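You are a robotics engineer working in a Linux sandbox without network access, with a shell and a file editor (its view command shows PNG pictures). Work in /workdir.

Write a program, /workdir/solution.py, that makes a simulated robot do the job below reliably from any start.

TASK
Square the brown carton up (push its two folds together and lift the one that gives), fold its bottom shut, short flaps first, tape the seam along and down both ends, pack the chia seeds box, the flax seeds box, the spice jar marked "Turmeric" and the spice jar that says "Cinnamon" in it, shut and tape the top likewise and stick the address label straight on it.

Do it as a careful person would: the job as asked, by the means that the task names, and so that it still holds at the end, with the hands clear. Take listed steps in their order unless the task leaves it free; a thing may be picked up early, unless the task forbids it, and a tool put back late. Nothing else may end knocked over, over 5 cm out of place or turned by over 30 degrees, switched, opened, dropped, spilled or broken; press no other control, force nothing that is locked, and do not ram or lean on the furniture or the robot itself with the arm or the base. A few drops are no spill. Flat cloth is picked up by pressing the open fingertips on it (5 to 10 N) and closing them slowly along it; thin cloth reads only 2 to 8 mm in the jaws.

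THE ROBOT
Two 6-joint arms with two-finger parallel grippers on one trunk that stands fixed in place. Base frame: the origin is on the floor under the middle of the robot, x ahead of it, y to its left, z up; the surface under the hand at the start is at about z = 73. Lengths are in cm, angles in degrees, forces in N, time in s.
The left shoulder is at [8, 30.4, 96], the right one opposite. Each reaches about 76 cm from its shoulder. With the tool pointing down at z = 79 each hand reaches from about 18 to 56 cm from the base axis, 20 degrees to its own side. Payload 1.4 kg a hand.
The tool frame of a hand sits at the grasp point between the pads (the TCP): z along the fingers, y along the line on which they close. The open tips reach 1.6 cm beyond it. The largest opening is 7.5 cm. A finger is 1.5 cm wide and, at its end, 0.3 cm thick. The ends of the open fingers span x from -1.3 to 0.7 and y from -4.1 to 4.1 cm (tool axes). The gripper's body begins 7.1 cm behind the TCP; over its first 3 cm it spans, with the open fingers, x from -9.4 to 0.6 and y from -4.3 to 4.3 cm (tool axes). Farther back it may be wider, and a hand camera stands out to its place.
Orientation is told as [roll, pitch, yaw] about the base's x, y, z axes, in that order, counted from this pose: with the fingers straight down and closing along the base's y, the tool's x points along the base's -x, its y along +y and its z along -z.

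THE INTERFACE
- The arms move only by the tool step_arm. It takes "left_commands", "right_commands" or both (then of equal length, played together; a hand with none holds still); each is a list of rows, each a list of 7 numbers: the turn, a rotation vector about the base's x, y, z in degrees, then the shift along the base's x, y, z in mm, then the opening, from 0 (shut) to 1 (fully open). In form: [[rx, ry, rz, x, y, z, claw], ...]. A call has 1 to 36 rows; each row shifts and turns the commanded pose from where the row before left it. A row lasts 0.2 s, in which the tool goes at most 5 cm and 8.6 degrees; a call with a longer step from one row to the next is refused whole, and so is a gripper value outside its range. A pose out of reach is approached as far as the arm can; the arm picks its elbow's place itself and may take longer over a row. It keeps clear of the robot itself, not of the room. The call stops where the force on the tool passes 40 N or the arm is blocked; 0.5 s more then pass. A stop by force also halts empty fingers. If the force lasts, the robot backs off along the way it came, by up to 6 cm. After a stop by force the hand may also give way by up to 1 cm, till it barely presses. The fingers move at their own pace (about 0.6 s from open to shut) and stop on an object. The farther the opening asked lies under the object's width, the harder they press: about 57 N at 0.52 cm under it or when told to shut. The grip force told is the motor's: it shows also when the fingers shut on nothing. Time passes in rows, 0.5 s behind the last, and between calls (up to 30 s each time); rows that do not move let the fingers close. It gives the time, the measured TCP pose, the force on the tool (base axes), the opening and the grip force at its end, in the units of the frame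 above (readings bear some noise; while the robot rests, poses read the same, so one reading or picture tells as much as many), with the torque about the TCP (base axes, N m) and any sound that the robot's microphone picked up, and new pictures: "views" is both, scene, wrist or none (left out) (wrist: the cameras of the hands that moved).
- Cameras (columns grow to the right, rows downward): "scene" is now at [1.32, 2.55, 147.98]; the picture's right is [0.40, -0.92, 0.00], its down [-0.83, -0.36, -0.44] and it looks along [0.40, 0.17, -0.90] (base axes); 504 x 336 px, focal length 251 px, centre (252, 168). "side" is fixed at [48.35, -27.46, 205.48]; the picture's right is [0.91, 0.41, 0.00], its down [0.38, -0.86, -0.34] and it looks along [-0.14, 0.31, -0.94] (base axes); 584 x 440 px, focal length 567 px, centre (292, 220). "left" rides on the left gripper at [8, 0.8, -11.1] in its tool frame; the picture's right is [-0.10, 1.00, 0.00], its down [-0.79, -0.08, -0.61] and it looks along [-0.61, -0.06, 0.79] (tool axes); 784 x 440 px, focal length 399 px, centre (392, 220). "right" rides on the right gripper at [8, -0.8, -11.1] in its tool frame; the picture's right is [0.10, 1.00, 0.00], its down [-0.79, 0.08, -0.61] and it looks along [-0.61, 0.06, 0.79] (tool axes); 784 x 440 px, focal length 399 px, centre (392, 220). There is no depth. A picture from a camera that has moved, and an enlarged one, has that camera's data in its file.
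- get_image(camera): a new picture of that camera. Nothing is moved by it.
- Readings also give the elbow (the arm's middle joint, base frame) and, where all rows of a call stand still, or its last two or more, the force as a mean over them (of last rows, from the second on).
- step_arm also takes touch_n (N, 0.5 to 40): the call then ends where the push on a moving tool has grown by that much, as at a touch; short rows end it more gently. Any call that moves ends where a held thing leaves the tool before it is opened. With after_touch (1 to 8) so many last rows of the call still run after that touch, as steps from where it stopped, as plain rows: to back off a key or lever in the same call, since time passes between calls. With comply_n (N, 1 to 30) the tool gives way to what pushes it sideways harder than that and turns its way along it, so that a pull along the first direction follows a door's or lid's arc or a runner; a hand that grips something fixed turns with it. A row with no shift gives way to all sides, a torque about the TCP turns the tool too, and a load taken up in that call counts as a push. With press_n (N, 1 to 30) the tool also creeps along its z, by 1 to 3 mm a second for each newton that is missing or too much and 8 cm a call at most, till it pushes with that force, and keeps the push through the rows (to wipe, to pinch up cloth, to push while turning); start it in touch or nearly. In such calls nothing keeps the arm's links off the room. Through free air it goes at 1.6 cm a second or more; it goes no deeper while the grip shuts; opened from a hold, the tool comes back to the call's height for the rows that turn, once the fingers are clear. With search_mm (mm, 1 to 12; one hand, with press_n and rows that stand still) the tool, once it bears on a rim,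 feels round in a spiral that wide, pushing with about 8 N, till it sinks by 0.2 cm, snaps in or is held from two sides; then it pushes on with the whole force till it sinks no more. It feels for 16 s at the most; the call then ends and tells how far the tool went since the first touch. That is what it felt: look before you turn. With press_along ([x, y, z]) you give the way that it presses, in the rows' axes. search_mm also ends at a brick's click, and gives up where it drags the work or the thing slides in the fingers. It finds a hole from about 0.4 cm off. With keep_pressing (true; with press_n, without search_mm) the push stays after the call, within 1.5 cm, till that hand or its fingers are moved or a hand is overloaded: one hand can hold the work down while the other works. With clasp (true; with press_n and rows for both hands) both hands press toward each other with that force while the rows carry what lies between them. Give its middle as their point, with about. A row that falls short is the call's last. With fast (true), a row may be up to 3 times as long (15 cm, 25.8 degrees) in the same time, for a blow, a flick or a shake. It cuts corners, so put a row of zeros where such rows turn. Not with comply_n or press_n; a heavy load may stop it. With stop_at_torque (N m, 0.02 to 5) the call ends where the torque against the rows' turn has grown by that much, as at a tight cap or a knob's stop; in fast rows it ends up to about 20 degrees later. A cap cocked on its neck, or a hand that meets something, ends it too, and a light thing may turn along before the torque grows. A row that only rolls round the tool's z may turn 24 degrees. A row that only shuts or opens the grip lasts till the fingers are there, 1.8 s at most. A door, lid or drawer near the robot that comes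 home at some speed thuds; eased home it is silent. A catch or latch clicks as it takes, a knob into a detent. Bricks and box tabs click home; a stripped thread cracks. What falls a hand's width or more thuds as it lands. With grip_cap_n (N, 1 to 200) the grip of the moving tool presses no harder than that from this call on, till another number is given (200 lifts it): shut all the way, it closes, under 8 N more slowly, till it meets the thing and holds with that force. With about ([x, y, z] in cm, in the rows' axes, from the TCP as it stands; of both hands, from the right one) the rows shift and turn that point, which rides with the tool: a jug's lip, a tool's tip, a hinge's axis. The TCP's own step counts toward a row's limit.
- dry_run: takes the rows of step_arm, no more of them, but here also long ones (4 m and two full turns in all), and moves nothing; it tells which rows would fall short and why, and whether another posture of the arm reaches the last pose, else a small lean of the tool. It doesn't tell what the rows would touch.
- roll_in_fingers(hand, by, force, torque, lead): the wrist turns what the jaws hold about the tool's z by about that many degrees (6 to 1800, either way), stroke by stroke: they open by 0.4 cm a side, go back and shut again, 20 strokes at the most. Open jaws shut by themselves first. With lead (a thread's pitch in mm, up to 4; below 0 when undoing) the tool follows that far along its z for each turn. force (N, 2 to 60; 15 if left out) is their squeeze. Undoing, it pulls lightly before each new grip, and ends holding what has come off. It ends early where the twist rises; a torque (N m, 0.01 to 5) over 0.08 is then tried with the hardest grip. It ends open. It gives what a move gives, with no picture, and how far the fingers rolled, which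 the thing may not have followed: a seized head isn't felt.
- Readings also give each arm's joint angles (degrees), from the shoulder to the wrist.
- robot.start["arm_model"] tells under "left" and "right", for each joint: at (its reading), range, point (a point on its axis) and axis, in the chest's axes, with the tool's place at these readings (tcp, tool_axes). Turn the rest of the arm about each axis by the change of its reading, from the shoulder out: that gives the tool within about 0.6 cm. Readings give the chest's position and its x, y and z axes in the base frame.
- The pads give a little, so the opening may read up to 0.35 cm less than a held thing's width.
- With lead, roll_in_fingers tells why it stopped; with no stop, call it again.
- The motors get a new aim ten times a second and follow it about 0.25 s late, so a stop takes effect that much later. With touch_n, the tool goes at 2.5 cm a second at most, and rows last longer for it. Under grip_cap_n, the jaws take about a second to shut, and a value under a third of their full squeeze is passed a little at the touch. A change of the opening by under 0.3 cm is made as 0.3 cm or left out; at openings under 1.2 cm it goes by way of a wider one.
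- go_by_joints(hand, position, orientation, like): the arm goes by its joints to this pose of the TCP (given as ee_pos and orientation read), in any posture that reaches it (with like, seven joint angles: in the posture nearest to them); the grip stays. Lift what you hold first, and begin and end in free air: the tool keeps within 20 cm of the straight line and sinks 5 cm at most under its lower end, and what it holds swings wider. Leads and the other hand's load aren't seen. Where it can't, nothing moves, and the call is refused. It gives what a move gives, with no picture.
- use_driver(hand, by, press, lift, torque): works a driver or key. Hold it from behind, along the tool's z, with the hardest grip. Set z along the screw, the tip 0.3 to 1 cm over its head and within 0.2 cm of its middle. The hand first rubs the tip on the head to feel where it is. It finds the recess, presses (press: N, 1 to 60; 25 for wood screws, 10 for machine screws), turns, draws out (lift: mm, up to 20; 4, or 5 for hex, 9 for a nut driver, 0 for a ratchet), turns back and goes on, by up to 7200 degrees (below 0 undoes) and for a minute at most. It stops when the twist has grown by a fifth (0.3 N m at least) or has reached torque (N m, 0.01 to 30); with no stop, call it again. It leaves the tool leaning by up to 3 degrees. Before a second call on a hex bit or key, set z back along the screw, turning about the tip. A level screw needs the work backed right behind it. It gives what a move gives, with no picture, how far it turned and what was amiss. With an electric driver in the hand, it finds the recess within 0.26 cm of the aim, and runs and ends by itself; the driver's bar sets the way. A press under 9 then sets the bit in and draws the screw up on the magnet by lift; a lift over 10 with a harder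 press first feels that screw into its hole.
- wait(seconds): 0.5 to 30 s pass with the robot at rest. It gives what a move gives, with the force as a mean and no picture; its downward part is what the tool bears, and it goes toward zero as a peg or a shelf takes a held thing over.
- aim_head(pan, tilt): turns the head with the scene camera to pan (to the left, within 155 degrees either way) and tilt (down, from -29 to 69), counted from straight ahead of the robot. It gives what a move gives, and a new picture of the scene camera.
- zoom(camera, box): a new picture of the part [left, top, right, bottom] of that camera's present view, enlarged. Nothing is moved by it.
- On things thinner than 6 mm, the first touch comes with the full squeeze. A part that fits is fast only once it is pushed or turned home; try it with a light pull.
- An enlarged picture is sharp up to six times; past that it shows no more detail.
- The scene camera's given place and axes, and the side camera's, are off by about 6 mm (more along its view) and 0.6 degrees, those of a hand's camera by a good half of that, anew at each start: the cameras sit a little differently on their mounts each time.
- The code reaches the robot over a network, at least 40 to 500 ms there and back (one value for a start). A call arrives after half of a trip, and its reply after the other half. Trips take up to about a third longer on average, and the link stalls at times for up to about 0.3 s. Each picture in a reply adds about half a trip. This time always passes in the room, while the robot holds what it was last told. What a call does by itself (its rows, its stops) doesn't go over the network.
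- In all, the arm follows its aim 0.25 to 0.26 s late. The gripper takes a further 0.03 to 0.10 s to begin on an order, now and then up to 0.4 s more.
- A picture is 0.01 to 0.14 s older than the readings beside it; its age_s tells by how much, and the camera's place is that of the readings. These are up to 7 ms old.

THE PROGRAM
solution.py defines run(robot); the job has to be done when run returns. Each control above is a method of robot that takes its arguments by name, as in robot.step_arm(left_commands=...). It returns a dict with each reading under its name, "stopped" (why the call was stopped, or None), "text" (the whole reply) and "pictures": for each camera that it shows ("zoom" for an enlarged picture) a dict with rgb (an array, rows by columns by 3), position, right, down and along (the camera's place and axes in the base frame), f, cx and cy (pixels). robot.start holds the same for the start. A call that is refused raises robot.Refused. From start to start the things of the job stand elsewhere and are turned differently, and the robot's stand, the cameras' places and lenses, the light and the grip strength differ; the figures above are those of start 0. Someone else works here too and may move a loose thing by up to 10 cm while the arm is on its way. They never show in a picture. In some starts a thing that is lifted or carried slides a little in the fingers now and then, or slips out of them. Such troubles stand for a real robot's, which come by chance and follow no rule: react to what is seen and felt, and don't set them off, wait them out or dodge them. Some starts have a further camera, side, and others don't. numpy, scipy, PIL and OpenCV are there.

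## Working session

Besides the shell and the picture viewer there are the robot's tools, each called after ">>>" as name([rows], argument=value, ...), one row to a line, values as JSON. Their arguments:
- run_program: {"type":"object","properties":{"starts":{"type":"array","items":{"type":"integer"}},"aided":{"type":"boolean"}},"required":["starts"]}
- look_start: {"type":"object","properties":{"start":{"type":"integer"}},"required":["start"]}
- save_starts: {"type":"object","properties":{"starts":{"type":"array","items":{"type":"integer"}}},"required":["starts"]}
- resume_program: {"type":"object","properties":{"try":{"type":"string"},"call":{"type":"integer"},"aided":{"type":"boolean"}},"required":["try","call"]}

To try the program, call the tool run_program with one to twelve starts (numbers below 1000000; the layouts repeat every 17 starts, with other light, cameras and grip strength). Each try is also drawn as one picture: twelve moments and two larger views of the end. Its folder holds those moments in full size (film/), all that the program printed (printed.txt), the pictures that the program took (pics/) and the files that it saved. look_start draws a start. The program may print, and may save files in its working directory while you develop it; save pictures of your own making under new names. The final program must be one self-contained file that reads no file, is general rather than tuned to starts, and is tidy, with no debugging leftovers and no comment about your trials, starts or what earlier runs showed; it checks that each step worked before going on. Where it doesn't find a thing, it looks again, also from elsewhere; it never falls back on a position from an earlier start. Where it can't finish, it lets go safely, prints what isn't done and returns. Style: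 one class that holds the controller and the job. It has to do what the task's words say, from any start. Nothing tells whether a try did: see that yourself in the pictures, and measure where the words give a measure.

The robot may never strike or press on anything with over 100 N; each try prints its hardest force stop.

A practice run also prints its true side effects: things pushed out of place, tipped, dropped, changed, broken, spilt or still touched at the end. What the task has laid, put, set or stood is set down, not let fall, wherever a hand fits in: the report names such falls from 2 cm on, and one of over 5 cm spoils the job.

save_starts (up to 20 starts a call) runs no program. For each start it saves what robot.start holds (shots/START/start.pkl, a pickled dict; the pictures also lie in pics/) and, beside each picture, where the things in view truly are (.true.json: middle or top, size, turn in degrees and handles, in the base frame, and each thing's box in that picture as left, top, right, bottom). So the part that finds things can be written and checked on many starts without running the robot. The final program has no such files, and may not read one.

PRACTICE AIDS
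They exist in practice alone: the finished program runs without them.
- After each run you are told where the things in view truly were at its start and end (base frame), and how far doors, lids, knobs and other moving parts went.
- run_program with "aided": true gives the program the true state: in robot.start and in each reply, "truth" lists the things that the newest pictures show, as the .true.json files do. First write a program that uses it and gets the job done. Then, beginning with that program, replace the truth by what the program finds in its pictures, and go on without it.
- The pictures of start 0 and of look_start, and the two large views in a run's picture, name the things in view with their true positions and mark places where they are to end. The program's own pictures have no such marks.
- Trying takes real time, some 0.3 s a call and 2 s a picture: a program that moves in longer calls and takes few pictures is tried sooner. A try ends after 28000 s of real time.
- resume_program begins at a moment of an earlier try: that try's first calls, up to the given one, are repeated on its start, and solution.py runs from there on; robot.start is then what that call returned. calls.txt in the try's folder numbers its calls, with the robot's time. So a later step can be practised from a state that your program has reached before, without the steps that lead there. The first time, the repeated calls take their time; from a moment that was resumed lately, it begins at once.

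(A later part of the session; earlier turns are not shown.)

```bash
cd /workdir && cat src/k_pack.py; for d in runs/154_start*; do echo == $d; grep -E "CASE|press|TROUBLE|seam" $d/log.txt | tail -32 | cut -c1-110; done | head -120
```

```text
    # ------------------------------------------------------------ packing

    def check_thing(self, name, hand):
        """Looks at a thing with the head and with a hand close to it. Returns the shift from where it was thought to be."""
        known, size = self.things[name], self.sizes[name]
        others = self.obstacles([name, 'table', 'trays', 'robot', 'room'])
        pictures = [dict(picture, solids=others)
                    for picture in (self.hand_picture(hand), self.look(corners(self.solids[name][0])))]
        fits = {posture: fit_model(pictures, self.model_of(name, known, posture), known, (.6, .6, 4), (.4, .2, .1, .05))
                for posture in self.dropped.get(name, [size])}
        values, quality = fits[size]
        seen = sum(edge_points(picture, self.model_of(name, known), known, .05)[2] for picture in pictures)
        self.note('check', values - known, quality, seen, *[q for _, q in fits.values()] * (len(fits) > 1))
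        best = max(fits, key=lambda posture: fits[posture][1])
        if fits[best][1] > max(quality + .03, .25):
            self.dropped[name] = [best]
            raise Trouble(f'the {name} rests on another side')
        if seen > 12 and quality < (.12 if fallen(size) else .2) * seen / (seen + 10):
            raise Trouble(f'the {name} is no longer where it was')
        return np.r_[(values - known)[:2], 0] * (seen > 12)

    def goods_takes(self, hand, name, grip, place):
        """Rows of poses that come down on one of the goods at a place, one for each way round. Also their ratings and turns."""
        turns = np.arange(0, 360, 15 if self.sizes[name] == JAR_SIZES[0] else 180)
        takes = shift(np.outer([7, 4.4, 0], Z)) @ (place @ turn(Z, turns) @ grip)[:, None]
        return takes, self.rate(hand, takes, self.obstacles([name]), opening=jaws_for(self.sizes[name]), other=()), turns

    def goods_plan(self, hand, name, grip, lowered, obstacles, cost):
        """How a hand takes one of the goods with a grip and lowers it through one of some rows of poses."""
        size = self.sizes[name]
        takes, taking, turns = self.goods_takes(hand, name, grip, self.place_of(name))
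        self.load[hand] = goods_load(size, grip)
        lowering = self.rate(hand, lowered @ grip, obstacles, opening=max(4.6, size[1] + .5), other=())
        self.load[hand] = None
        ground = self.solids['table'] + self.solids['trays']
        lowering = np.minimum(lowering, self.rate(hand, lowered[:, -1:] @ grip, ground, other=()))
        upside_down = turns / 400 * (size == JAR_SIZES[1])
        first = np.argmax(taking - abs(self.solve(hand, takes[:, -1])[0][:, 5]) / 500 - upside_down)
        last = np.argmax(lowering - cost)
        return {'rating': min(taking[first], lowering[last]), 'hand': hand, 'grip': grip, 'take': takes[first],
                'lowering': lowering[last], 'lowered': lowered[last], 'cost': cost[last] + upside_down[first]}

    def packing_plans(self, name):
        """Ways to stand one of the goods in its place in the carton. Over the flaps it may be tilted for more reach.

        On a second try the last jar swings in from the end wall, which clears its place should the other have fallen.
        """
        jar, swings = name in JARS, [0, 10, 13] if self.whim and name == JARS[-1] else [0]
        heading, inset, tilt, swing = grid([-90, -80, -102, -115] if jar else [-90], [0, .25], [0, 15, 28, 40], swings)
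        along, across = PLACES[name]
        places = carton_top(self.carton) @ standing(along - np.sign(along) * inset, across, heading, -HEIGHT)
        lifts, shares = np.array([HEIGHT + FLAP + 1.2, 13, 9, 5, 2.5, 0]), np.array([1, .85, .65, .45, .28, .12])
        swung = turn(self.carton['frame'][:3, 1], np.outer(swing, [0, .5, 1, 1, 1, 0]), 14 * Z) @ pose(places[:, None, :3, :3])
        obstacles = self.obstacles(['table', name] + [('lower', wall) for wall in range(4)])
        plans = []
        for hand, side in SIDE.items():
            axis = np.cross(unit((places[0, :3, 3] - (6, 30 * side, 0)) * (1, 1, 0)), Z)
            lowered = shift(np.outer(lifts, Z) + places[:, None, :3, 3]) @ turn(axis, np.outer(tilt, shares), 6.5 * Z) @ swung
            plans += [self.goods_plan(hand, name, goods_grip(self.sizes[name], lean, offset), lowered, obstacles,
                                      tilt / 500 + inset / 2 - swing / 12 + abs(lean - 15) / 200 + offset**2 / 10)
                      for lean, offset in zip(*grid(np.arange(0, 41, 5), [0] if jar else [1.1, 1.5, 2]))]
        return plans

    def free_spots(self, name, hand):
        """Free spots near one of the goods that are handy for a hand: x, y, the heading from its shoulder, and a cost."""
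        x, y = grid(np.arange(self.table_edge + 4, 60, 1.), np.arange(-25, 45, 1.))
        points = np.column_stack([x, y, 0 * x + TABLE + 5])
        tray, half = self.solids['trays'][0]
        off_rim = abs(box_distance(points, (tray, half + 99 * Z)))
        room = np.min([box_distance(points, solid) for solid in self.obstacles(['table', 'trays', 'robot', name])], 0)
        offsets = points - (6, 30 * SIDE[hand], 0)
        radius, heading = np.hypot(*offsets.T[:2]), np.degrees(np.arctan2(offsets[:, 1], offsets[:, 0]))
        in_carton = np.linalg.norm(points - self.carton['frame'][:3, 3], axis=1) < 15
        cost = np.max([4 * radius - 182, radius - 38, 30 - radius], 0) + np.hypot(*(points - self.things[name]).T[:2]) / 3
        cost += 9 * (np.maximum(6 - room, 0) + np.maximum(4 - off_rim, 0) + 9 * in_carton)
        return np.column_stack([x, y, heading, cost / 50])[np.argsort(cost)[:36:3]]

    def moving_plans(self, name, spots, twists, grips, face):
        """Ways to set one of the goods down on a face, given some spots, twists from their headings, and grips."""
        index, twist = grid(range(len(spots)), twists)
        x, y, heading, cost = spots[index].T
        frames = standing(x, y, heading + twist, self.floor_at(x, y)) @ np.linalg.inv(face)
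        lowered, obstacles = shift(np.outer([8, 2.5, 0], Z)) @ frames[:, None], self.obstacles(['table', 'trays', name])
        return [self.goods_plan(hand, name, grip, lowered, obstacles, cost + np.linalg.norm(grip[:2, 2] + (.26, 0)) / 3.3)
                for hand in SIDE for grip in grips]

    def stand_goods_up(self, name):
        """Stands one of the goods up again if it has fallen over. If it lies awkwardly, it is first laid in a handier way."""
        for _ in range(4):
            size = self.sizes[name]
            if not fallen(size):
                return
            spots = np.vstack([self.free_spots(name, hand) for hand in SIDE])
            grips = [goods_grip(size, lean, 0, side) for lean in (25, 35, 45, 55) for side in (1, -1)]
            plans = self.moving_plans(name, spots, np.arange(0, 360, 30), grips, own_foot(size))
            if max(plan['rating'] for plan in plans) < -.1:
                rolls = [shift(.4 * Z) @ turn(X, roll, size[2] / 2 * Z) for roll in (-20, 20) if name in JARS]
                grips = [change @ goods_grip(size, lean, 0, side) for change in (np.eye(4), shift((-1.6, 0, .4)), *rolls)
                         for lean in range(-60, 61, 12) for side in (1, -1)]
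                plans = self.moving_plans(name, spots, np.arange(80, 281, 25), grips, np.eye(4))
            plan = self.best_plan(f'stand the {name} up', plans)
            self.note('stand up', name, plan['hand'], plan['rating'], plan['take'][-1, :3, 2], plan['lowered'][-1, :3, 3])
            self.carry_goods(name, plan['hand'], plan['grip'], plan['take'], plan['lowered'])
            self.park()
            self.dropped[name] = THINGS[name][2]
            self.find_things([name], self.overview())
        raise Trouble(f'the {name} does not stand')

    def relay_plans(self, name, plans):
        """Ways to move one of the goods to a spot from which one of the plans for packing it can be carried out."""
        plans = sorted(plans, key=lambda plan: -plan['lowering'])[:6]
        spots = self.free_spots(name, plans[0]['hand'])
        spots = spots if name in JARS else np.vstack([spots + (0, 0, twist, 0) for twist in (0, 15, -15)])
        for spot in spots:
            place = standing(*spot[:3], self.floor_at(*spot[:2]))
            spot[3] -= max(min(self.goods_takes(plan['hand'], name, plan['grip'], place)[1].max(), plan['lowering'], .45)
                           for plan in plans)
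        grips = [goods_grip(self.sizes[name], lean) for lean in range(-45, 46, 15)]
        return self.moving_plans(name, spots, np.arange(0, 360, 15 if name in JARS else 180), grips, np.eye(4))

    def pack(self, name):
        """Takes one of the goods and stands it in the carton, by way of a handier spot if need be."""
        self.stand_goods_up(name)
        for attempt in range(2):
            plans = self.packing_plans(name)
            direct = attempt or max(plan['rating'] for plan in plans) > .15
            plan = self.best_plan('pack the ' + name, plans if direct else self.relay_plans(name, plans))
            self.note(name, direct, plan['hand'], plan['rating'], plan['grip'][:3, 2], plan['lowered'][-1, :3, 3])
            self.carry_goods(name, plan['hand'], plan['grip'], plan['take'], plan['lowered'])
            if direct:
                self.packed[name], self.solids[name] = np.linalg.inv(self.carton['frame']) @ plan['lowered'][-1], []
                self.check_packed(name, plan['hand'])
                self.settle_packet(name, plan)
                return

    def check_packed(self, name, hand):
        """Takes the hand away and measures the carton and, if the head can see it, the thing just put in."""
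        self.park(hand)
        self.check_carton(skew=0, flaps=3)
        if name not in JARS:
            place = self.carton['frame'] @ self.packed[name]
            picture = dict(self.look(corners(slab(place, self.sizes[name]))), solids=carton_solids(self.carton))
            guesses = [(*apply(place, offset * X)[:2], yaw_of(place)) for offset in np.arange(-.8, 3, .8)]
            values, quality = fit_best([picture], lambda v: packet_model(v, place[2, 3], self.sizes[name]), guesses,
                                       (.5, .5, 4), blurs=(.35, .18, .08))
            self.note('packed', apply(np.linalg.inv(self.carton['frame']), np.r_[values[:2], 0])[:2], values[2] - yaw_of(place), quality)
            if quality > .2:
                self.packed[name] = np.linalg.inv(self.carton['frame']) @ standing(*values, place[2, 3])

    def settle_packet(self, name, plan):
        """Slides a packet towards the far wall if it has come down so near that the jar in front of it would not fit."""
        hand, planned = plan['hand'], plan['lowered']
        for _ in range(2):
            short = PLACES[name][1] - self.packed[name][1, 3]
            if short < .4:
                return
            ahead = short * self.carton['frame'][:3, 1]
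            moved_by = (self.carton['frame'] @ self.packed[name] - planned[-1])[:3, 3] * (1, 1, 0)
            way = shift(moved_by + .7 * ahead) @ planned @ plan['grip']
            self.travel(hand, way[0], 5.4, hold=1)
            correction = self.steer(hand, way, step=1.2)
            self.grip(hand, 0, hold=7, grip_cap_n=10)
            pushed = shift(ahead + .1 * Z) @ way[-1] @ correction
            self.move(hand, pushing(pushed, ahead / short), step=.4, hold=3)
            self.let_go(hand, pushed, way)
            self.packed[name] = shift(short * Y) @ self.packed[name]
            self.check_packed(name, hand)

    def carry_goods(self, name, hand, grip, take, lowered):
        size, way = self.sizes[name], lowered @ grip
        self.park(OTHER[hand])
        self.travel(hand, take[1], jaws_for(size), hold=2)
        take = shift(self.check_thing(name, hand)) @ take
        self.steer(hand, [take[1], shift(1.3 * Z) @ take[2], take[2]])
        self.grip(hand, 0, hold=7, grip_cap_n=20 if name in JARS or fallen(size) else 16)
        self.note('width', self.width(hand), self.fingertip(hand) - apply(take[2], TIP * Z))
        if abs(self.width(hand) - size[1] + .1) > .5:
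            raise Trouble('did not get hold of the ' + name)
        self.load[hand], self.solids[name] = dict(goods_load(size, grip), name=name, taken=take[2]), []
        self.move(hand, take[0], step=1.2, hold=0)
        self.travel(hand, way[0], hold=1)
        correction = self.steer(hand, [*way[:-1], shift(.9 * Z) @ way[-1]], step=1.2)
        self.move(hand, shift(-.2 * Z) @ way[-1] @ correction, step=.5, hold=2)
        self.note('down', self.fingertip(hand) - apply(way[-1], TIP * Z))
        self.load[hand], self.solids[name] = None, [slab(lowered[-1], size)]
        foot = lowered[-1] @ own_foot(size)
        self.things[name] = np.r_[foot[:2, 3], yaw_of(foot)]
        self.let_go(hand, way[-1] @ correction, way)

    def let_go(self, hand, frame, way):
        """Opens a hand a little at a pose, lifts it straight off the thing and takes it back along the way it came."""
        self.move(hand, frame, opening=self.width(hand) + 1, hold=3)
        self.move(hand, shift(2.5 * Z) @ frame, step=.6)
        self.move(hand, *way[-3::-1][:3], hold=0)
== runs/154_start1056
CASE 0 0
   seam 0.47 [-0.27  0.04  0.29] [ 0.    0.28 -0.31]
   press [-1.87 -0.06 -2.15]
   press [-2.03  0.06 -2.49]
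   press [-1.94  0.02 -1.48]
   press [-1.93 -0.11 -0.38]
CASE 0 1
   seam 0.54 [-0.15  0.07  0.26] [ 0.02 -0.03  0.29]
   press [-1.74  0.02 -2.4 ]
   press [-1.82 -0.25 -2.48]
   press [-1.9  -0.11 -1.55]
   press [-1.84 -0.18 -0.41]
CASE 1.5 1
   seam 0.44 [-0.03 -1.34  0.22] [0.16 0.12 0.24]
   press [-1.9   0.09 -2.66]
   press [-2.03 -0.02 -2.56]
   press [-1.96 -0.1  -1.54]
   press [-1.91 -0.19 -0.45]
CASE -1.5 1
   seam 0.47 [0.08 1.69 0.23] [0.25 0.22 0.4 ]
   press [-2.06  0.04 -2.73]
   press [-2.19 -0.11 -2.46]
   press [-2.14 -0.26 -1.59]
   press [-2.06 -0.2  -0.43]
CASE 1.8 0
   seam 0.48 [-0.24 -1.86  0.2 ] [-0.2   0.04 -0.37]
   press [-2.16  0.84 -3.12]
   press [-2.22  1.48 -2.84]
TROUBLE an arm was stopped: stopped in row 3 (left hand): the held thing left the tool; the commanded pose is 
== runs/154_start222
CASE 0 0
   seam 0.41 [-0.08  0.01  0.26] [-0.15 -0.24  0.23]
   press [-1.54  0.25 -2.13]
   press [-1.64  0.41 -2.47]
   press [-1.64  0.57 -1.51]
   press [-1.62  0.46 -0.44]
CASE 0 1
   seam 0.42 [-0.03 -0.06  0.18] [-0.26 -0.34  0.58]
   press [-1.64  0.38 -2.42]
   press [-1.81  0.17 -2.58]
   press [-1.74  0.3  -1.59]
   press [-1.68  0.23 -0.44]
CASE 1.5 1
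   seam 0.43 [-0.21 -1.53  0.25] [-0.14 -0.25  0.48]
   press [-1.67  0.44 -2.61]
   press [-1.72  0.07 -2.53]
   press [-1.73  0.1  -1.54]
   press [-1.67  0.31 -0.48]
CASE -1.5 1
   seam 0.37 [0.08 1.42 0.1 ] [-0.25 -0.22  0.46]
   press [-1.43  0.12 -2.49]
   press [-1.5   0.1  -2.54]
   press [-1.52  0.07 -1.58]
   press [-1.51  0.1  -0.52]
CASE 1.8 0
   seam 0.44 [-0.18 -1.73  0.06] [-0.35 -0.13 -0.32]
   press [-1.83  0.89 -3.25]
   press [-3.79  1.05 -6.67]
   press [-3.84  1.02 -5.69]
   press [-3.74  1.07 -4.64]
== runs/154_start269
CASE 0 0
   seam 0.44 [0.14 0.06 0.23] [-0.13 -0.13  0.68]
   press [-1.57  0.17 -2.1 ]
   press [-1.71  0.19 -2.41]
   press [-1.62  0.21 -1.51]
   press [-1.66  0.18 -0.45]
CASE 0 1
   seam 0.38 [0.4  0.25 0.13] [-0.07 -0.19  1.02]
   press [-1.71  0.14 -2.56]
   press [-1.79  0.08 -2.45]
   press [-1.73 -0.33 -1.5 ]
   press [-1.74 -0.08 -0.47]
CASE 1.5 1
   seam 0.42 [ 0.08 -1.35  0.24] [-0.17 -0.2   0.77]
   press [-1.51  0.26 -2.57]
   press [-1.63 -0.05 -2.52]
   press [-1.58 -0.18 -1.56]
   press [-1.5  -0.01 -0.46]
CASE -1.5 1
   seam 0.45 [-0.04  1.62  0.26] [-0.13 -0.26  0.67]
   press [-1.58  0.27 -2.6 ]
   press [-1.73 -0.11 -2.52]
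   press [-1.67  0.02 -1.53]
   press [-1.56 -0.04 -0.46]
CASE 1.8 0
   seam 0.46 [-0.24 -1.68  0.27] [-0.08 -0.24  0.69]
   press [-1.22  0.5  -3.27]
   press [-1.52  0.75 -2.78]
   press [-1.51  1.22 -1.81]
TROUBLE an arm was stopped: stopped in row 2 (left hand): the held thing left the tool; the commanded pose is 
== runs/154_start276
CASE 0 0
   seam 0.43 [0.   0.   0.33] [-0.47 -0.21  0.44]
   press [-1.19  0.21 -2.09]
   press [-1.44  0.42 -2.45]
   press [-1.4   0.37 -1.53]
   press [-1.41  0.3  -0.46]
CASE 0 1
   seam 0.48 [0.24 0.08 0.3 ] [-0.49 -0.12  0.42]
   press [-1.39  0.24 -2.49]
   press [-1.47  0.23 -2.44]
   press [-1.54  0.13 -1.57]
   press [-1.49  0.13 -0.46]
CASE 1.5 1
   seam 0.49 [ 0.22 -1.52  0.32] [-0.45 -0.26  0.42]
   press [-1.49  0.44 -2.67]
   press [-1.55  0.37 -2.45]
   press [-1.59  0.08 -1.59]
   press [-1.48  0.13 -0.45]
CASE -1.5 1
   seam 0.48 [0.26 1.55 0.32] [-0.4  -0.22  0.41]
   press [-1.2   0.06 -2.57]
   press [-1.33 -0.04 -2.47]
   press [-1.36 -0.03 -1.58]
   press [-1.36 -0.03 -0.5 ]
CASE 1.8 0
   seam 0.48 [-0.01 -1.72  0.31] [-0.45  0.04  0.52]
   press [-1.53  0.13 -3.38]
```

```bash
cd /workdir && for d in runs/154_start276 runs/154_start283; do grep -A6 "CASE 1.8" $d/log.txt | cut -c1-120; done; cat > /tmp/q.py <<'E'
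from S import *
import glob
for d in sorted(glob.glob('runs/154_start*')):
    out=[]
    for k in range(5):
        p,true,err = fetch(f'{d}/post{k}.pkl')
        c = dict(true, upper=np.full(4,90.))
        across = c['frame'][:3,1]
        seen,q = fit_best([p], lambda v: outline(carton_solids(moved(c, v))), np.outer([0], across), (.4,.4,.3), blurs=(.35,.18,.08))
        out.append(round(float(q),2))
    print(d,out)
E
./py /tmp/q.py; grep -n "def fetch" -A8 tools/*.py S.py 2>/dev/null | head -30
```

```text
CASE 1.8 0
   seam 0.48 [-0.01 -1.72  0.31] [-0.45  0.04  0.52]
   press [-1.53  0.13 -3.38]
   press [-1.63  0.52 -2.67]
[321] STOP ["left joints allow a turn about the tool's z of: [120.0, -120.0]", 'stopped in row 3 (left hand): the held t
   left now [47.7, 50.1, 0.0, 54.8, 33.0, 91.7, 1.3] F [0.5, -0.2, 0.6]
TROUBLE an arm was stopped: stopped in row 3 (left hand): the held thing left the tool; the commanded pose is now the me
CASE 1.8 0
   seam 0.48 [-0.47 -1.92  0.23] [-0.21 -0.48 -0.27]
   press [-2.28  0.64 -3.53]
   press [-1.73  1.05 -2.82]
[303] STOP ["left joints allow a turn about the tool's z of: [120.0, -110.0]", 'stopped in row 3 (left hand): the held t
   left now [46.1, 42.7, 0.0, 75.0, 8.6, 90.2, 1.7] F [-2.6, 2.9, 1.4]
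TROUBLE an arm was stopped: stopped in row 3 (left hand): the held thing left the tool; the commanded pose is now the me
runs/154_start1056 [0.32, 0.32, 0.31, 0.34, 0.26]
runs/154_start222 [0.27, 0.29, 0.27, 0.29, 0.14]
runs/154_start269 [0.37, 0.37, 0.35, 0.35, 0.09]
runs/154_start276 [0.29, 0.31, 0.3, 0.31, 0.15]
runs/154_start283 [0.3, 0.3, 0.31, 0.31, 0.19]
```

```bash
cd /workdir && cat > /tmp/e.py <<'E'
from tools.ed import sub
sub('src/j_tape.py', """        self.move('left', way[1])
        for frame, angle, opening in zip(way[2:], angles, openings[2:]):
            self.move('left', pushing(frame, -16 * sin(angle) * Z), opening=opening)
            self.note('press', (self.fingertip('left') - apply(frame, TIP * Z)) @ self.carton['frame'][:3, :3])
        picture = self.look(corners(slab(carton_top(self.carton), (LENGTH, WIDTH, FLAP))))
""", """        self.move('left', way[1])
        self.holding_flaps = True
        for frame, angle, opening in zip(way[2:], angles, openings[2:]):
            self.move('left', pushing(frame, -16 * sin(angle) * Z), opening=opening)
        _, astray, sunk = (apply(way[-1], TIP * Z) - self.fingertip('left')) @ self.carton['frame'][:3, :3]
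        self.note('press', astray, sunk)
        if abs(astray) > .9 or sunk > 1.5:
            raise Trouble('the fingers missed a long flap')
        picture = self.look(corners(slab(carton_top(self.carton), (LENGTH, WIDTH, FLAP))))
""")
sub('src/j_tape.py', """    def hold_edge(self, gun_way):
""", """    def release_long_flaps(self):
        \"\"\"Lifts the left hand off the long flaps and opens it, so that it also comes free of a flap between its fingers.\"\"\"
        frame, self.holding_flaps = self.aim['left'][0], False
        self.move('left', shift(2 * Z) @ frame, opening=6)
        self.move('left', shift(9 * Z) @ frame, opening=FULL_OPENING)

    def hold_edge(self, gun_way):
""")
sub('src/j_tape.py', """        seam = self.aim['left'][0]
""", """        seam, self.holding_flaps = self.aim['left'][0], False
""")
sub('src/m_job.py', """        self.follow({hand: [self.hand_pose(hand)] for hand in SIDE}, step=3)
""", """        self.follow({hand: [self.hand_pose(hand)] for hand in SIDE}, step=3)
        if self.holding_flaps:
            self.release_long_flaps()
""")
sub('src/c_control.py', """        self.label_plan = None
""", """        self.holding_flaps = False
        self.label_plan = None
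""")
E
PYTHONPATH=. python3 /tmp/e.py; cat tools/ed.py; ./build dev/allm.py && time python3 tools/mock3.py dev/allm.py 0 3 2>&1 | tail -8; cat from; cat dev/all.py; ls dev; grep -n "" runs/152_start273/calls.txt | tail -3;  grep -n "" runs/152_start276/calls.txt | tail -3
```

```text
def sub(path, old, new, count=1):
    path='/workdir/src/'+path if not path.startswith(('/','dev','src','tools')) else path
    s=open(path).read()
    assert s.count(old)>=1, ('missing', path, old[:60])
    assert count!=1 or s.count(old)==1, ('ambiguous', path, old[:60])
    open(path,'w').write(s.replace(old,new))
[145] in ['tape_shut', 'tape_seam', 'hold_long_flaps']
0 TROUBLE the fingers missed a long flap ['do_job', '_ins', 'go', 'tape_shut', 'tape_seam', 'hold_long_flaps']
[213] in ['tape_shut', 'tape_seam', 'hold_long_flaps']
3 TROUBLE the fingers missed a long flap ['do_job', '_ins', 'go', 'tape_shut', 'tape_seam', 'hold_long_flaps']
#!/bin/bash
# from RUN CALL FIRST LAST
cd /workdir; (echo "FIRST, LAST = $3, $4"; cat dev/from.py) > dev/_from.py; ./build dev/_from.py runs/$1/st_$(printf %04d $2)*
def run(robot):
    import sys
    out = sys.stdout; sys.stdout = open('log.txt', 'w', buffering=1)
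    b = Dev(robot)
    try: b.do_job(); b.park(); keep('end', b.look(carton_top(b.carton)[None, :3, 3], 5))
    except Exception: traceback.print_exc(file=sys.stdout)
    sys.stdout = out; L = open('log.txt').read().splitlines()
    print(*[l[:90] for l in dict.fromkeys(l for l in L if 'TROUBLE' in l)][:4], L[-1][:90], sep='\n')
_from.py
_tum.py
_w.py
al.py
all.py
all2.py
all3.py
allm.py
cap.py
fall.py
from.py
grip.py
hold.py
jar.py
jar2.py
jar3.py
lab.py
lab2.py
lab3.py
low.py
m1.py
mockmore.py
ob.py
pin.py
pin2.py
probe.py
rd.py
rd2.py
splay.py
su.py
su_t.py
t1.py
t2.py
t232.py
t236.py
t267.py
t3.py
t4.py
t5.py
t6.py
t7.py
tum.py
tum_t.py
tw.py
weak.py
wrap.py
445:445 1285.3 s step_arm
446:446 1286.9 s step_arm
447:447 1288.4 s step_arm
535:535 1454.6 s step_arm
536:536 1456.0 s step_arm
537:537 1457.3 s step_arm
real	0m21.800s
user	0m22.308s
sys	0m0.733s
```

```bash
cd /workdir && cat dev/allm.py; echo ----; cat dev/jar3.py; echo ----; cat dev/fall.py; echo ---; cat dev/wrap.py; grep -n "def own_foot" -B22 -A30 src/b_models.py; grep -n "JAR_SIZES\b" src/b_models.py | head -3; ls /tmp/*.py -t | head
```

```text
def run(robot):
    b = Dev(robot); b.do_job()
----
def run(robot):
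    b = Dev(robot); b.opening = {h: b.width(h) for h in SIDE}
    b.check_carton(skew=0, flaps=3); b.whim = .12
    steer = b.steer
    def logged(hand, frames, **o):
        if b.load[hand]: print(np.array([apply(np.linalg.inv(b.carton['frame']) @ f @ b.load[hand]['frame'], 0 * Z) for f in frames]).round(1).tolist())
        return steer(hand, frames, **o)
    b.steer = logged
    try: b.pack('cinnamon jar')
    except Trouble as e: print(e)
    b.call('step_arm', right_commands=[[0] * 6 + [.6]], views='both'); inv = np.linalg.inv(b.carton['frame'])
    print([(apply(inv, np.array(t['centre'])).round(1).tolist(), t['tilt']) for t in b.truth if t['name'].startswith(('spice jar'))])
----
def run(robot):
    import sys
    out = sys.stdout; sys.stdout = open('log.txt', 'w', buffering=1)
    b = Dev(robot); R = np.random.default_rng(int(robot.start['left_ee_pos'][0] * 100))
    def tr(name):
        b.call('get_image', camera='scene')
        key = name.split()[0]
        return [(t['centre'], t['yaw'], t['tilt']) for t in b.truth if key in t['name'].lower()]
    try:
        b.survey(); b.mark('survey')
        for name in list(PLACES)[:2] * 2:
          try:
            b.dropped.pop(name, 0); size = b.sizes[name]; flat = name not in JARS and R.uniform() < .5
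            lie = THINGS[name][2][2 if flat else 1]
            if flat:
                b.things[name] = b.things[name] + (0, 0, 90); b.sizes[name] = size = (3.6, 5.6, 7.4)
            spots = np.vstack([b.free_spots(name, h) for h in SIDE]); index, twist = grid(range(len(spots)), np.arange(0, 360, 30))
            x, y, hd, cost = spots[index].T
            frames = standing(x, y, hd + twist, b.floor_at(x, y)) @ own_foot(lie)
            lowered = shift(np.outer([8, 2.5, 0], Z)) @ frames[:, None]; cost = cost + R.uniform(0, .6, len(cost))
            plans = []
            for hand in SIDE:
                for lean in (-20, -35, -50):
                    for side in (1, -1):
                        f = -sin(lean) * X - cos(lean) * Z
                        plans.append(b.goods_plan(hand, name, tool(f, side * X, (0, 0, 4.6)), lowered, b.obstacles(['table', 'trays', name]), cost))
            plan = b.best_plan('lay', plans)
            b.carry_goods(name, plan['hand'], plan['grip'], plan['take'], plan['lowered'])
            b.park(); b.dropped[name] = THINGS[name][2]; b.sizes[name] = THINGS[name][2][0]; b.things[name] = b.things[name] + np.r_[R.normal(0, 2.5, 2), 0]
            print('LAID', name, lie, tr(name))
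            P = b.overview(); keep('ov_' + name.split()[0], dict(P=P, state=b.state(), truth=tr(name), lie=lie))
            b.find_things([name], P)
            if not fallen(b.sizes[name]): print('TROUBLE taken for upright')
            def go():
                if fallen(b.sizes[name]): return b.stand_goods_up(name)
                plan = b.best_plan('x', b.standing_plans(name, b.free_spots(name, 'left'), [0, 180], [(15, 1)])); b.carry_goods(name, plan['hand'], plan['grip'], plan['take'], plan['lowered'])
            b.insist(go)
            print('AFTER', name, b.sizes[name], b.things[name], tr(name))
          except Trouble as e:
            print('TROUBLE', name, e); b.sizes[name] = THINGS[name][2][0]; b.recover()
    except Exception: traceback.print_exc(file=sys.stdout)
    sys.stdout = out; L = open('log.txt').read().splitlines()
    print(L[-1][:90])
---
import pickle, base64, zlib, time, traceback
np.set_printoptions(precision=2, suppress=True, linewidth=170)
def pack(o):
    if isinstance(o, dict):
        return {k: (('png', cv2.imencode('.png', v)[1].tobytes()) if k == 'rgb' else pack(v)) for k, v in o.items()}
    return type(o)(pack(v) for v in o) if isinstance(o, (list, tuple)) else o
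def unpack(o):
    if isinstance(o, dict):
        return {k: (cv2.imdecode(np.frombuffer(v[1], np.uint8), 1) if k == 'rgb' else unpack(v)) for k, v in o.items()}
    return type(o)(unpack(v) for v in o) if isinstance(o, (list, tuple)) else o
def keep(name, o): pickle.dump(pack(o), open(name + '.pkl', 'wb'))
def fetch(name): return unpack(pickle.load(open(name, 'rb')))
class Dev(CartonPacker):
    def __init__(s, robot):
        super().__init__(robot); s.n = 0; s.truth = robot.start.get('truth', []); s.t0 = time.time()
        if STATE:
            d = unpack(pickle.loads(base64.b64decode(STATE))); [d.pop(k, None) for k in ('reading', 'verbose', 'first', 'last')]; s.__dict__.update(d); s.solids.setdefault('unknown', [])
    def call(s, name, **a):
        r = super().call(name, **a); s.n += 1
        if 'truth' in r: s.truth = r['truth']
        if name == 'step_arm' and (r['stopped'] or 'out of reach' in r['text']):
            print(f'[{s.n}] STOP', [l for l in r['text'].splitlines() if not l.startswith(('left_', 'right_', 'clock', 'chest', 'head'))])
            for h in SIDE:
                if h + '_commands' in a:
                    print('  ', h, 'now', r[h + '_joint angles'], 'F', r[h + '_contact_force'])
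                    if s.verbose: print(np.c_[np.arange(1, len(s.sent[h]) + 1), inverse(h, s.sent[h])[0], inverse(h, s.sent[h])[1]].round(0))
        return r
    verbose = False
    def send(s, targets, options):
        s.sent = targets; return super().send(targets, options)
    def state(s):
        d = {k: v for k, v in s.__dict__.items() if k not in ('robot', 'truth', 't0', 'last_rate', 'sent') and not callable(v)}
        d['reading'] = {k: v for k, v in s.reading.items() if k not in ('pictures', 'truth')}
        if d['head']: d['head'] = dict(d['head'], rgb=0 * d['head']['rgb'])
        return d
    def mark(s, tag):
        keep(f'st_{s.n:04d}_{tag}', s.state()); print(f"[{s.n}] {tag} t={s.reading['clock']:.0f} real={time.time()-s.t0:.0f} cpu={time.process_time():.0f}")
    def true(s, name): return [t for t in s.truth if t['name'] == name]
    def tell(s, tag='', look=True):
        if look and s.truth: s.call('get_image', camera='scene')
        print(f'[{s.n}]', tag, ' '.join((t['name'][13:].replace('bottom','B').replace('top','T').replace(' flap','').replace(' wall','W').replace(' ','')+'=%.0f'%t['now'] if 'now' in t else f"C={t['centre']} yaw {t['yaw']} tilt {t['tilt']}") for t in sorted(s.truth,key=lambda t:t['name']) if t['name'].startswith('brown') and 'inside' not in t['name'] and ('now' not in t or abs(t['now'])>1.5) and not t['name'].endswith(('back wall','left wall'))))
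    def note(s, *a):
        if a[0] in ('m', 'SEARCH'): return s.mine(*a)
        if a[0] not in ('steer', 'probe', 'touch') or s.verbose: print('  ', *[('%.2f' % x if isinstance(x, float) else x) for x in a])
    def mine(s, tag='', q=0, c=None):
        c = c or s.carton; f = c['frame']
        print(f"  {tag} q={q:.2f} at {f[:3,3].round(1)} yaw {yaw_of(f):.1f} skew {c['skew']:.0f} up {c['upper'].round()}", end=' '); s.tell()
    def permitted(s, ways):
        r = super().permitted(ways)
        if not r: print('x', end='')
        return r
    def best(s, what, rating, cost=0, ways_of=None):
        try: k = super().best(what, rating, cost, ways_of)
        except Trouble:
            if len(rating) == len(s.last_rate[-1]): s.why(2)
            raise
        if (s.verbose or rating[k] < -.05) and len(rating) == len(s.last_rate[-1]): print('  ' + what, f'ok {(rating>0).sum()}/{len(rating)}', end=''); s.why(pick=[k])
        return k
    first, last = 0, 99
    def steps(s):
        def wrapped(i, name, step):
            def go():
                try: step()
                except Exception as e:
                    isinstance(e, Trouble) or traceback.print_exc(file=__import__('sys').stdout)
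                    print(f'[{s.n}] in', [f.name for f in traceback.extract_tb(e.__traceback__)[1:] if f.name != '<lambda>']); raise
                s.mark('%02d' % i + ''.join(w[:4] for w in name.split() if w not in ('the', 'carton')))
            return name, go
        return [wrapped(i, *st) for i, st in enumerate(super().steps()) if s.first <= i <= s.last]
    def snap(s, scale=3):
        s.photo(s.carton['frame'][None, :3, 3], scale)
    def rate(s, hand, candidates, obstacles, **options):
        r = super().rate(hand, candidates, obstacles, **options); s.last_rate = hand, candidates, obstacles, options, r; return r
    def why(s, count=3, pick=None):
        hand, C, obstacles, options, r = s.last_rate
        for k in (np.argsort(-r)[:count] if pick is None else pick):
            a, m = s.solve(hand, C[k]); room = s.clearance(hand, a, obstacles, **options); i = room.argmin(); t = 2 * options.get('tips', 0)
            c, rad = s.balls(hand, a, options.get('opening')); d = np.array([(box_distance(c, o) - rad)[i, t:-2] for o in obstacles]); j, ball = np.unravel_index(d.argmin(), d.shape)
            f = obstacles[j][0]; f = f[i] if f.ndim == 3 else f
            print(f'  why {hand} #{k} {r[k]:.2f}: margin {m.min():.0f}@{m.argmin()} q={a[m.argmin()].round()} jump {abs(np.diff(a,axis=0)).max(initial=0):.0f} room {room.min():.1f}@{i} (solid {d.min():.1f} ball {ball+t}/{len(rad)} at {c[i,ball+t].round()} box {f[:3,3].round()} {obstacles[j][1].round(1)}) z={C[k][i][:3,2]} x={C[k][i][:3,0]}')
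def peek(b, hand, target, direction, dist=20, **o):
    """dev: points the hand camera at target from a direction"""
    n = 3000; R = np.random.default_rng(1)
    d = unit(unit(direction) + R.normal(0, .15, (n, 3))); eye = target + d * dist
    cam = tool(-d, R.normal(size=(n, 3)), eye - TIP * d)
    F = cam @ turn(Y, 25) @ shift((-8, 0, 11.1))
    r = b.rate(hand, F[:, None], b.obstacles())
    k = np.argmax(np.minimum(r, .8) + d @ unit(direction) * 5 - abs(b.solve(hand, F)[0] - b.aimed_angles(hand)).max(1) / 900)
    return b.travel(hand, F[k], hold=2, views='wrist')['pictures'][hand]
def full(b, tag):
    b.call('get_image', camera='scene')
    print(tag, ' '.join(t['name'][13:].replace('bottom','B').replace('top','T').replace(' flap','').replace(' wall','W').replace(' ','')+'=%.1f'%t['now'] if 'now' in t else f"C={t['centre']} yaw {t['yaw']}" for t in sorted(b.truth,key=lambda t:t['name']) if t['name'].startswith('brown') and 'inside' not in t['name']))
134-# The sizes of the goods as they stand, and then as they may lie after a fall.
135-PACKET_SIZES, JAR_SIZES = [(5.6, 3.6, 7.4), (7.4, 3.6, 5.6), (7.4, 5.6, 3.6)], [(4.1, 4.1, 7.4), (7.4, 4.1, 4.1)]
136-JAR_RADIUS, GOODS_HEIGHT = 2.15, 7.4
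137-LABEL_SIZE, FEEDER_HEIGHT = (9., 5.8), 7.5
138-# The tape gun lies on its side, with x towards its nose; it tapes with its -y ahead.
139-GUN_LEVEL, GUN_WEIGHT, TAPING_LEAN = TRAY_FLOOR + 2.9, 4.5, 20
140-ROLL, ROLLER, ROLLER_RADIUS = np.array([3.7, .7, 0]), np.array([14.2, -5.22, 0]), 1.05
141-ROLLER_END = LENGTH / 2 + BOARD + ROLLER_RADIUS  # from the carton's middle to the roller on an end wall
142-
143-
144-def slab(frame, size):
145-    return box(frame, (-size[0] / 2, -size[1] / 2, 0), (size[0] / 2, size[1] / 2, size[2]))
146-
147-
148-def tray_model(values):
149-    return outline([slab(standing(*values), (*TRAY_SIZE, .9))])
150-
151-
152-def fallen(size):
153-    return size[2] < GOODS_HEIGHT
154-
155-
156:def own_foot(size):
157-    """The middle of the face that one of the goods should stand on, seen from the middle of that on which it rests."""
158-    return shift((-size[0] / 2, 0, size[2] / 2)) @ turn(Y, 90) if fallen(size) else np.eye(4)
159-
160-
161-def packet_model(values, floor, size):
162-    return outline([slab(standing(*values, floor), np.subtract(size, (.2, .2, .1)))])
163-
164-
165-def jar_model(values, floor, size):
166-    frame = standing(*values[:2], values[2] * fallen(size), floor) @ own_foot(size)
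167-    flank = unit(np.cross(frame[:3, 2], frame[:3, 3] - HEAD)) * JAR_RADIUS
168-    flanks = np.array([apply(frame, np.outer([.1, 4.6], Z)) + side * flank for side in (1, -1)])
169-    return joined(drum(frame, JAR_RADIUS, .1, 4.6), drum(frame, 1.95, 5.5, 7.3), (flanks[:2 * fallen(size)], []))
170-
171-
172-def goods_grip(size, lean, offset=0, camera_side=1):
173-    """A hand's pose on one of the goods: near the top of one that stands, low on one that lies."""
174-    fingers = -sin(lean) * X - cos(lean) * Z
175-    tip = (.8, 0, size[2] / 2 - .7) if fallen(size) else (offset, 0, size[2] - 1) + .9 * fingers
176-    return tool(fingers, camera_side * X, tip)
177-
178-
179-def jaws_for(size):
180-    """How far a hand opens to take one of the goods."""
181-    return 6.2 if size[1] < 5 else FULL_OPENING
182-
183-
184-def goods_load(size, grip):
185-    """What a hand has to know of a jar or packet that it holds."""
186-    if size == JAR_SIZES[0]:
135:PACKET_SIZES, JAR_SIZES = [(5.6, 3.6, 7.4), (7.4, 3.6, 5.6), (7.4, 5.6, 3.6)], [(4.1, 4.1, 7.4), (7.4, 4.1, 4.1)]
186:    if size == JAR_SIZES[0]:
253:    'turmeric jar': ((-.32, -1.4, .55), jar_model, JAR_SIZES),
/tmp/S_src.py
/tmp/e.py
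/tmp/q.py
/tmp/v.py
/tmp/mc.py
/tmp/final_152.py
/tmp/v6.py
/tmp/v5.py
/tmp/final_144.py
/tmp/g.py
```

```bash
cd /workdir && cat > dev/allm.py <<'E'
def run(robot):
    b = Dev(robot); tip = b.fingertip
    b.fingertip = lambda h: apply(b.aim[h][0], TIP * Z) if b.holding_flaps else tip(h)
    b.do_job()
E
./build dev/allm.py && (time python3 tools/mock3.py dev/allm.py 0 3 2>&1 | tail -4) 2>&1 | head -8
cat > dev/awk.py <<'E'
def run(robot):
    import sys
    out = sys.stdout; sys.stdout = open('log.txt', 'w', buffering=1)
    b = Dev(robot); R = np.random.default_rng(int(robot.start['left_ee_pos'][0] * 100)); name = 'cinnamon jar'
    def tr():
        b.call('get_image', camera='scene')
        return [(t['centre'], t['yaw'], t['tilt']) for t in b.truth if 'cinnamon' in t['name'].lower()]
    def refind():
        b.park(); b.dropped[name] = THINGS[name][2]; b.find_things([name], b.overview())
    try:
        b.survey(); b.mark('survey')
        try:
            size = JAR_SIZES[1]
            spots = np.vstack([b.free_spots(name, h) for h in SIDE])
            grips = [tool(-sin(l) * X - cos(l) * Z, s * X, (0, 0, 4.6)) for l in (-20, -35, -50) for s in (1, -1)]
            plan = b.best_plan('lay', b.moving_plans(name, spots, np.arange(0, 360, 30), grips, np.linalg.inv(own_foot(size))))
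            b.carry_goods(name, plan['hand'], plan['grip'], plan['take'], plan['lowered']); refind()
            print('LAID', b.sizes[name], b.things[name], tr())
            rolls = [shift(.4 * Z) @ turn(X, roll, size[2] / 2 * Z) for roll in (-20, 20)]
            wide = [c @ goods_grip(size, l, 0, s) for c in (np.eye(4), shift((-1.6, 0, .4)), *rolls) for l in range(-60, 61, 24) for s in (1, -1)]
            ups = [goods_grip(size, lean, 0, side) for lean in (25, 35, 45, 55) for side in (1, -1)]
            here = b.things[name].copy(); t0 = time.time()
            for k in range(60):
                x, y, hd = R.uniform(48, 63), R.uniform(-15, 40), R.uniform(-180, 180)
                p = np.array([[x, y, TABLE + 3]]); tray, half = b.solids['trays'][0]
                if abs(box_distance(p, (tray, half + 99 * Z)))[0] < 4.5 or min(box_distance(p, s)[0] for s in b.obstacles(['table', 'trays', 'robot', name])) < 7: continue
                plans = b.moving_plans(name, np.array([[x, y, hd, 0]]), [0], wide, np.eye(4)); plan = max(plans, key=lambda p: p['rating'])
                if plan['rating'] < 0: continue
                b.things[name] = np.array([x, y, hd])
                r = max(p['rating'] for p in b.moving_plans(name, np.vstack([b.free_spots(name, h) for h in SIDE]), np.arange(0, 360, 30), ups, own_foot(size)))
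                b.things[name] = here.copy(); print('cand', k, round(x), round(y), round(hd), round(plan['rating'], 2), round(r, 2), round(time.time() - t0))
                if r < -.1:
                    b.carry_goods(name, plan['hand'], plan['grip'], plan['take'], plan['lowered']); refind()
                    print('AWKWARD', b.sizes[name], b.things[name], tr()); break
            print('RESULT', b.insist(lambda: b.stand_goods_up(name)), b.sizes[name], b.things[name], tr())
        except Trouble as e:
            print('TROUBLE setup', e); b.recover()
        so = b.seam_offset; count = [0]
        def wrong(f):
            count[0] += 1
            return so(f) + (count[0] == 1) * 1.8 * b.carton['frame'][:3, 1]
        b.seam_offset = wrong; b.first, b.last = 1, 5
        b.do_job()
    except Exception: traceback.print_exc(file=sys.stdout)
    sys.stdout = out; L = open('log.txt').read().splitlines()
    print(*[l[:120] for l in L if l.strip().startswith(('TROUBLE', 'RESULT', 'AWK'))], L[-1][:90], sep='\n')
E
./build dev/awk.py && cat tools/mock3.py | head -30
```

```text
The carton is packed, taped and labelled.
0 mock ok t=1217 cpu=22
The carton is packed, taped and labelled.
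3 mock ok t=1491 cpu=27

real	0m49.915s
user	0m49.437s
sys	0m2.188s
"""runs a dev function against a robot that only follows its commands; vision is replaced by the stored overview"""
import sys; sys.path.insert(0,'/workdir')
from S import *
class M:
    def __init__(s,start):
        s.st=pickle.load(open(f'/workdir/shots/{start}/start.pkl','rb')); s.t=0
        s.P={h:(np.array(s.st[h+'_ee_pos']),Rotation.from_euler('xyz',s.st[h+'_orientation'],degrees=True).as_matrix()@DOWN) for h in SIDE}; s.w={'left':7.49,'right':7.49}; s.start=s.rep()
    def rep(s):
        p=s.st['pictures']; r={'stopped':None,'text':'','truth':[],'clock':s.t,'pictures':dict(p,zoom=p['scene'])}
        for h,(p,R) in s.P.items(): r.update({h+'_ee_pos':p,h+'_orientation':Rotation.from_matrix(R@DOWN).as_euler('xyz',degrees=True),h+'_contact_force':[0,0,0],h+'_ft_torque':[0,0,0],h+'_gripper_width':s.w[h]})
        return r
    def step_arm(s,**k):
        for h in s.P:
            rows=k.get(h+'_commands',[]); assert len(rows)<=36
            for r in rows:
                assert np.linalg.norm(r[:3])<8.6 and np.linalg.norm(r[3:6])<50
                p,R=s.P[h]; s.P[h]=(p+np.array(r[3:6])/10,Rotation.from_rotvec(r[:3],degrees=True).as_matrix()@R); s.w[h]=7.49*r[6]
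        s.t+=.8+.2*max(len(k.get(h+'_commands',[])) for h in SIDE); return s.rep()
    def __getattr__(s,n): return lambda **k:s.rep()
class Mock(Dev):
    def __init__(s,start):
        super().__init__(M(start)); s.s=start
        f=f'/tmp/mock{start}.pkl'
        if not os.path.exists(f):
            o=latest(start,'overview'); s.head=o; s.park(); s.take_tone_of_wood(o); s.find_furniture(o); super().find_flat_carton(o); super().find_gun(o)
            for n in THINGS: super().find_thing(n,o)
            del s.solids['unknown']; d={k:v for k,v in s.__dict__.items() if k in('solids','things','carton','wood','table_edge')}; d['head']=dict(o,rgb=o['rgb'][:9,:9],fields={}); pickle.dump(d,open(f,'wb'))
        else: s.park()
        s.__dict__.update(pickle.load(open(f,'rb')))
    def survey(s): pass
```

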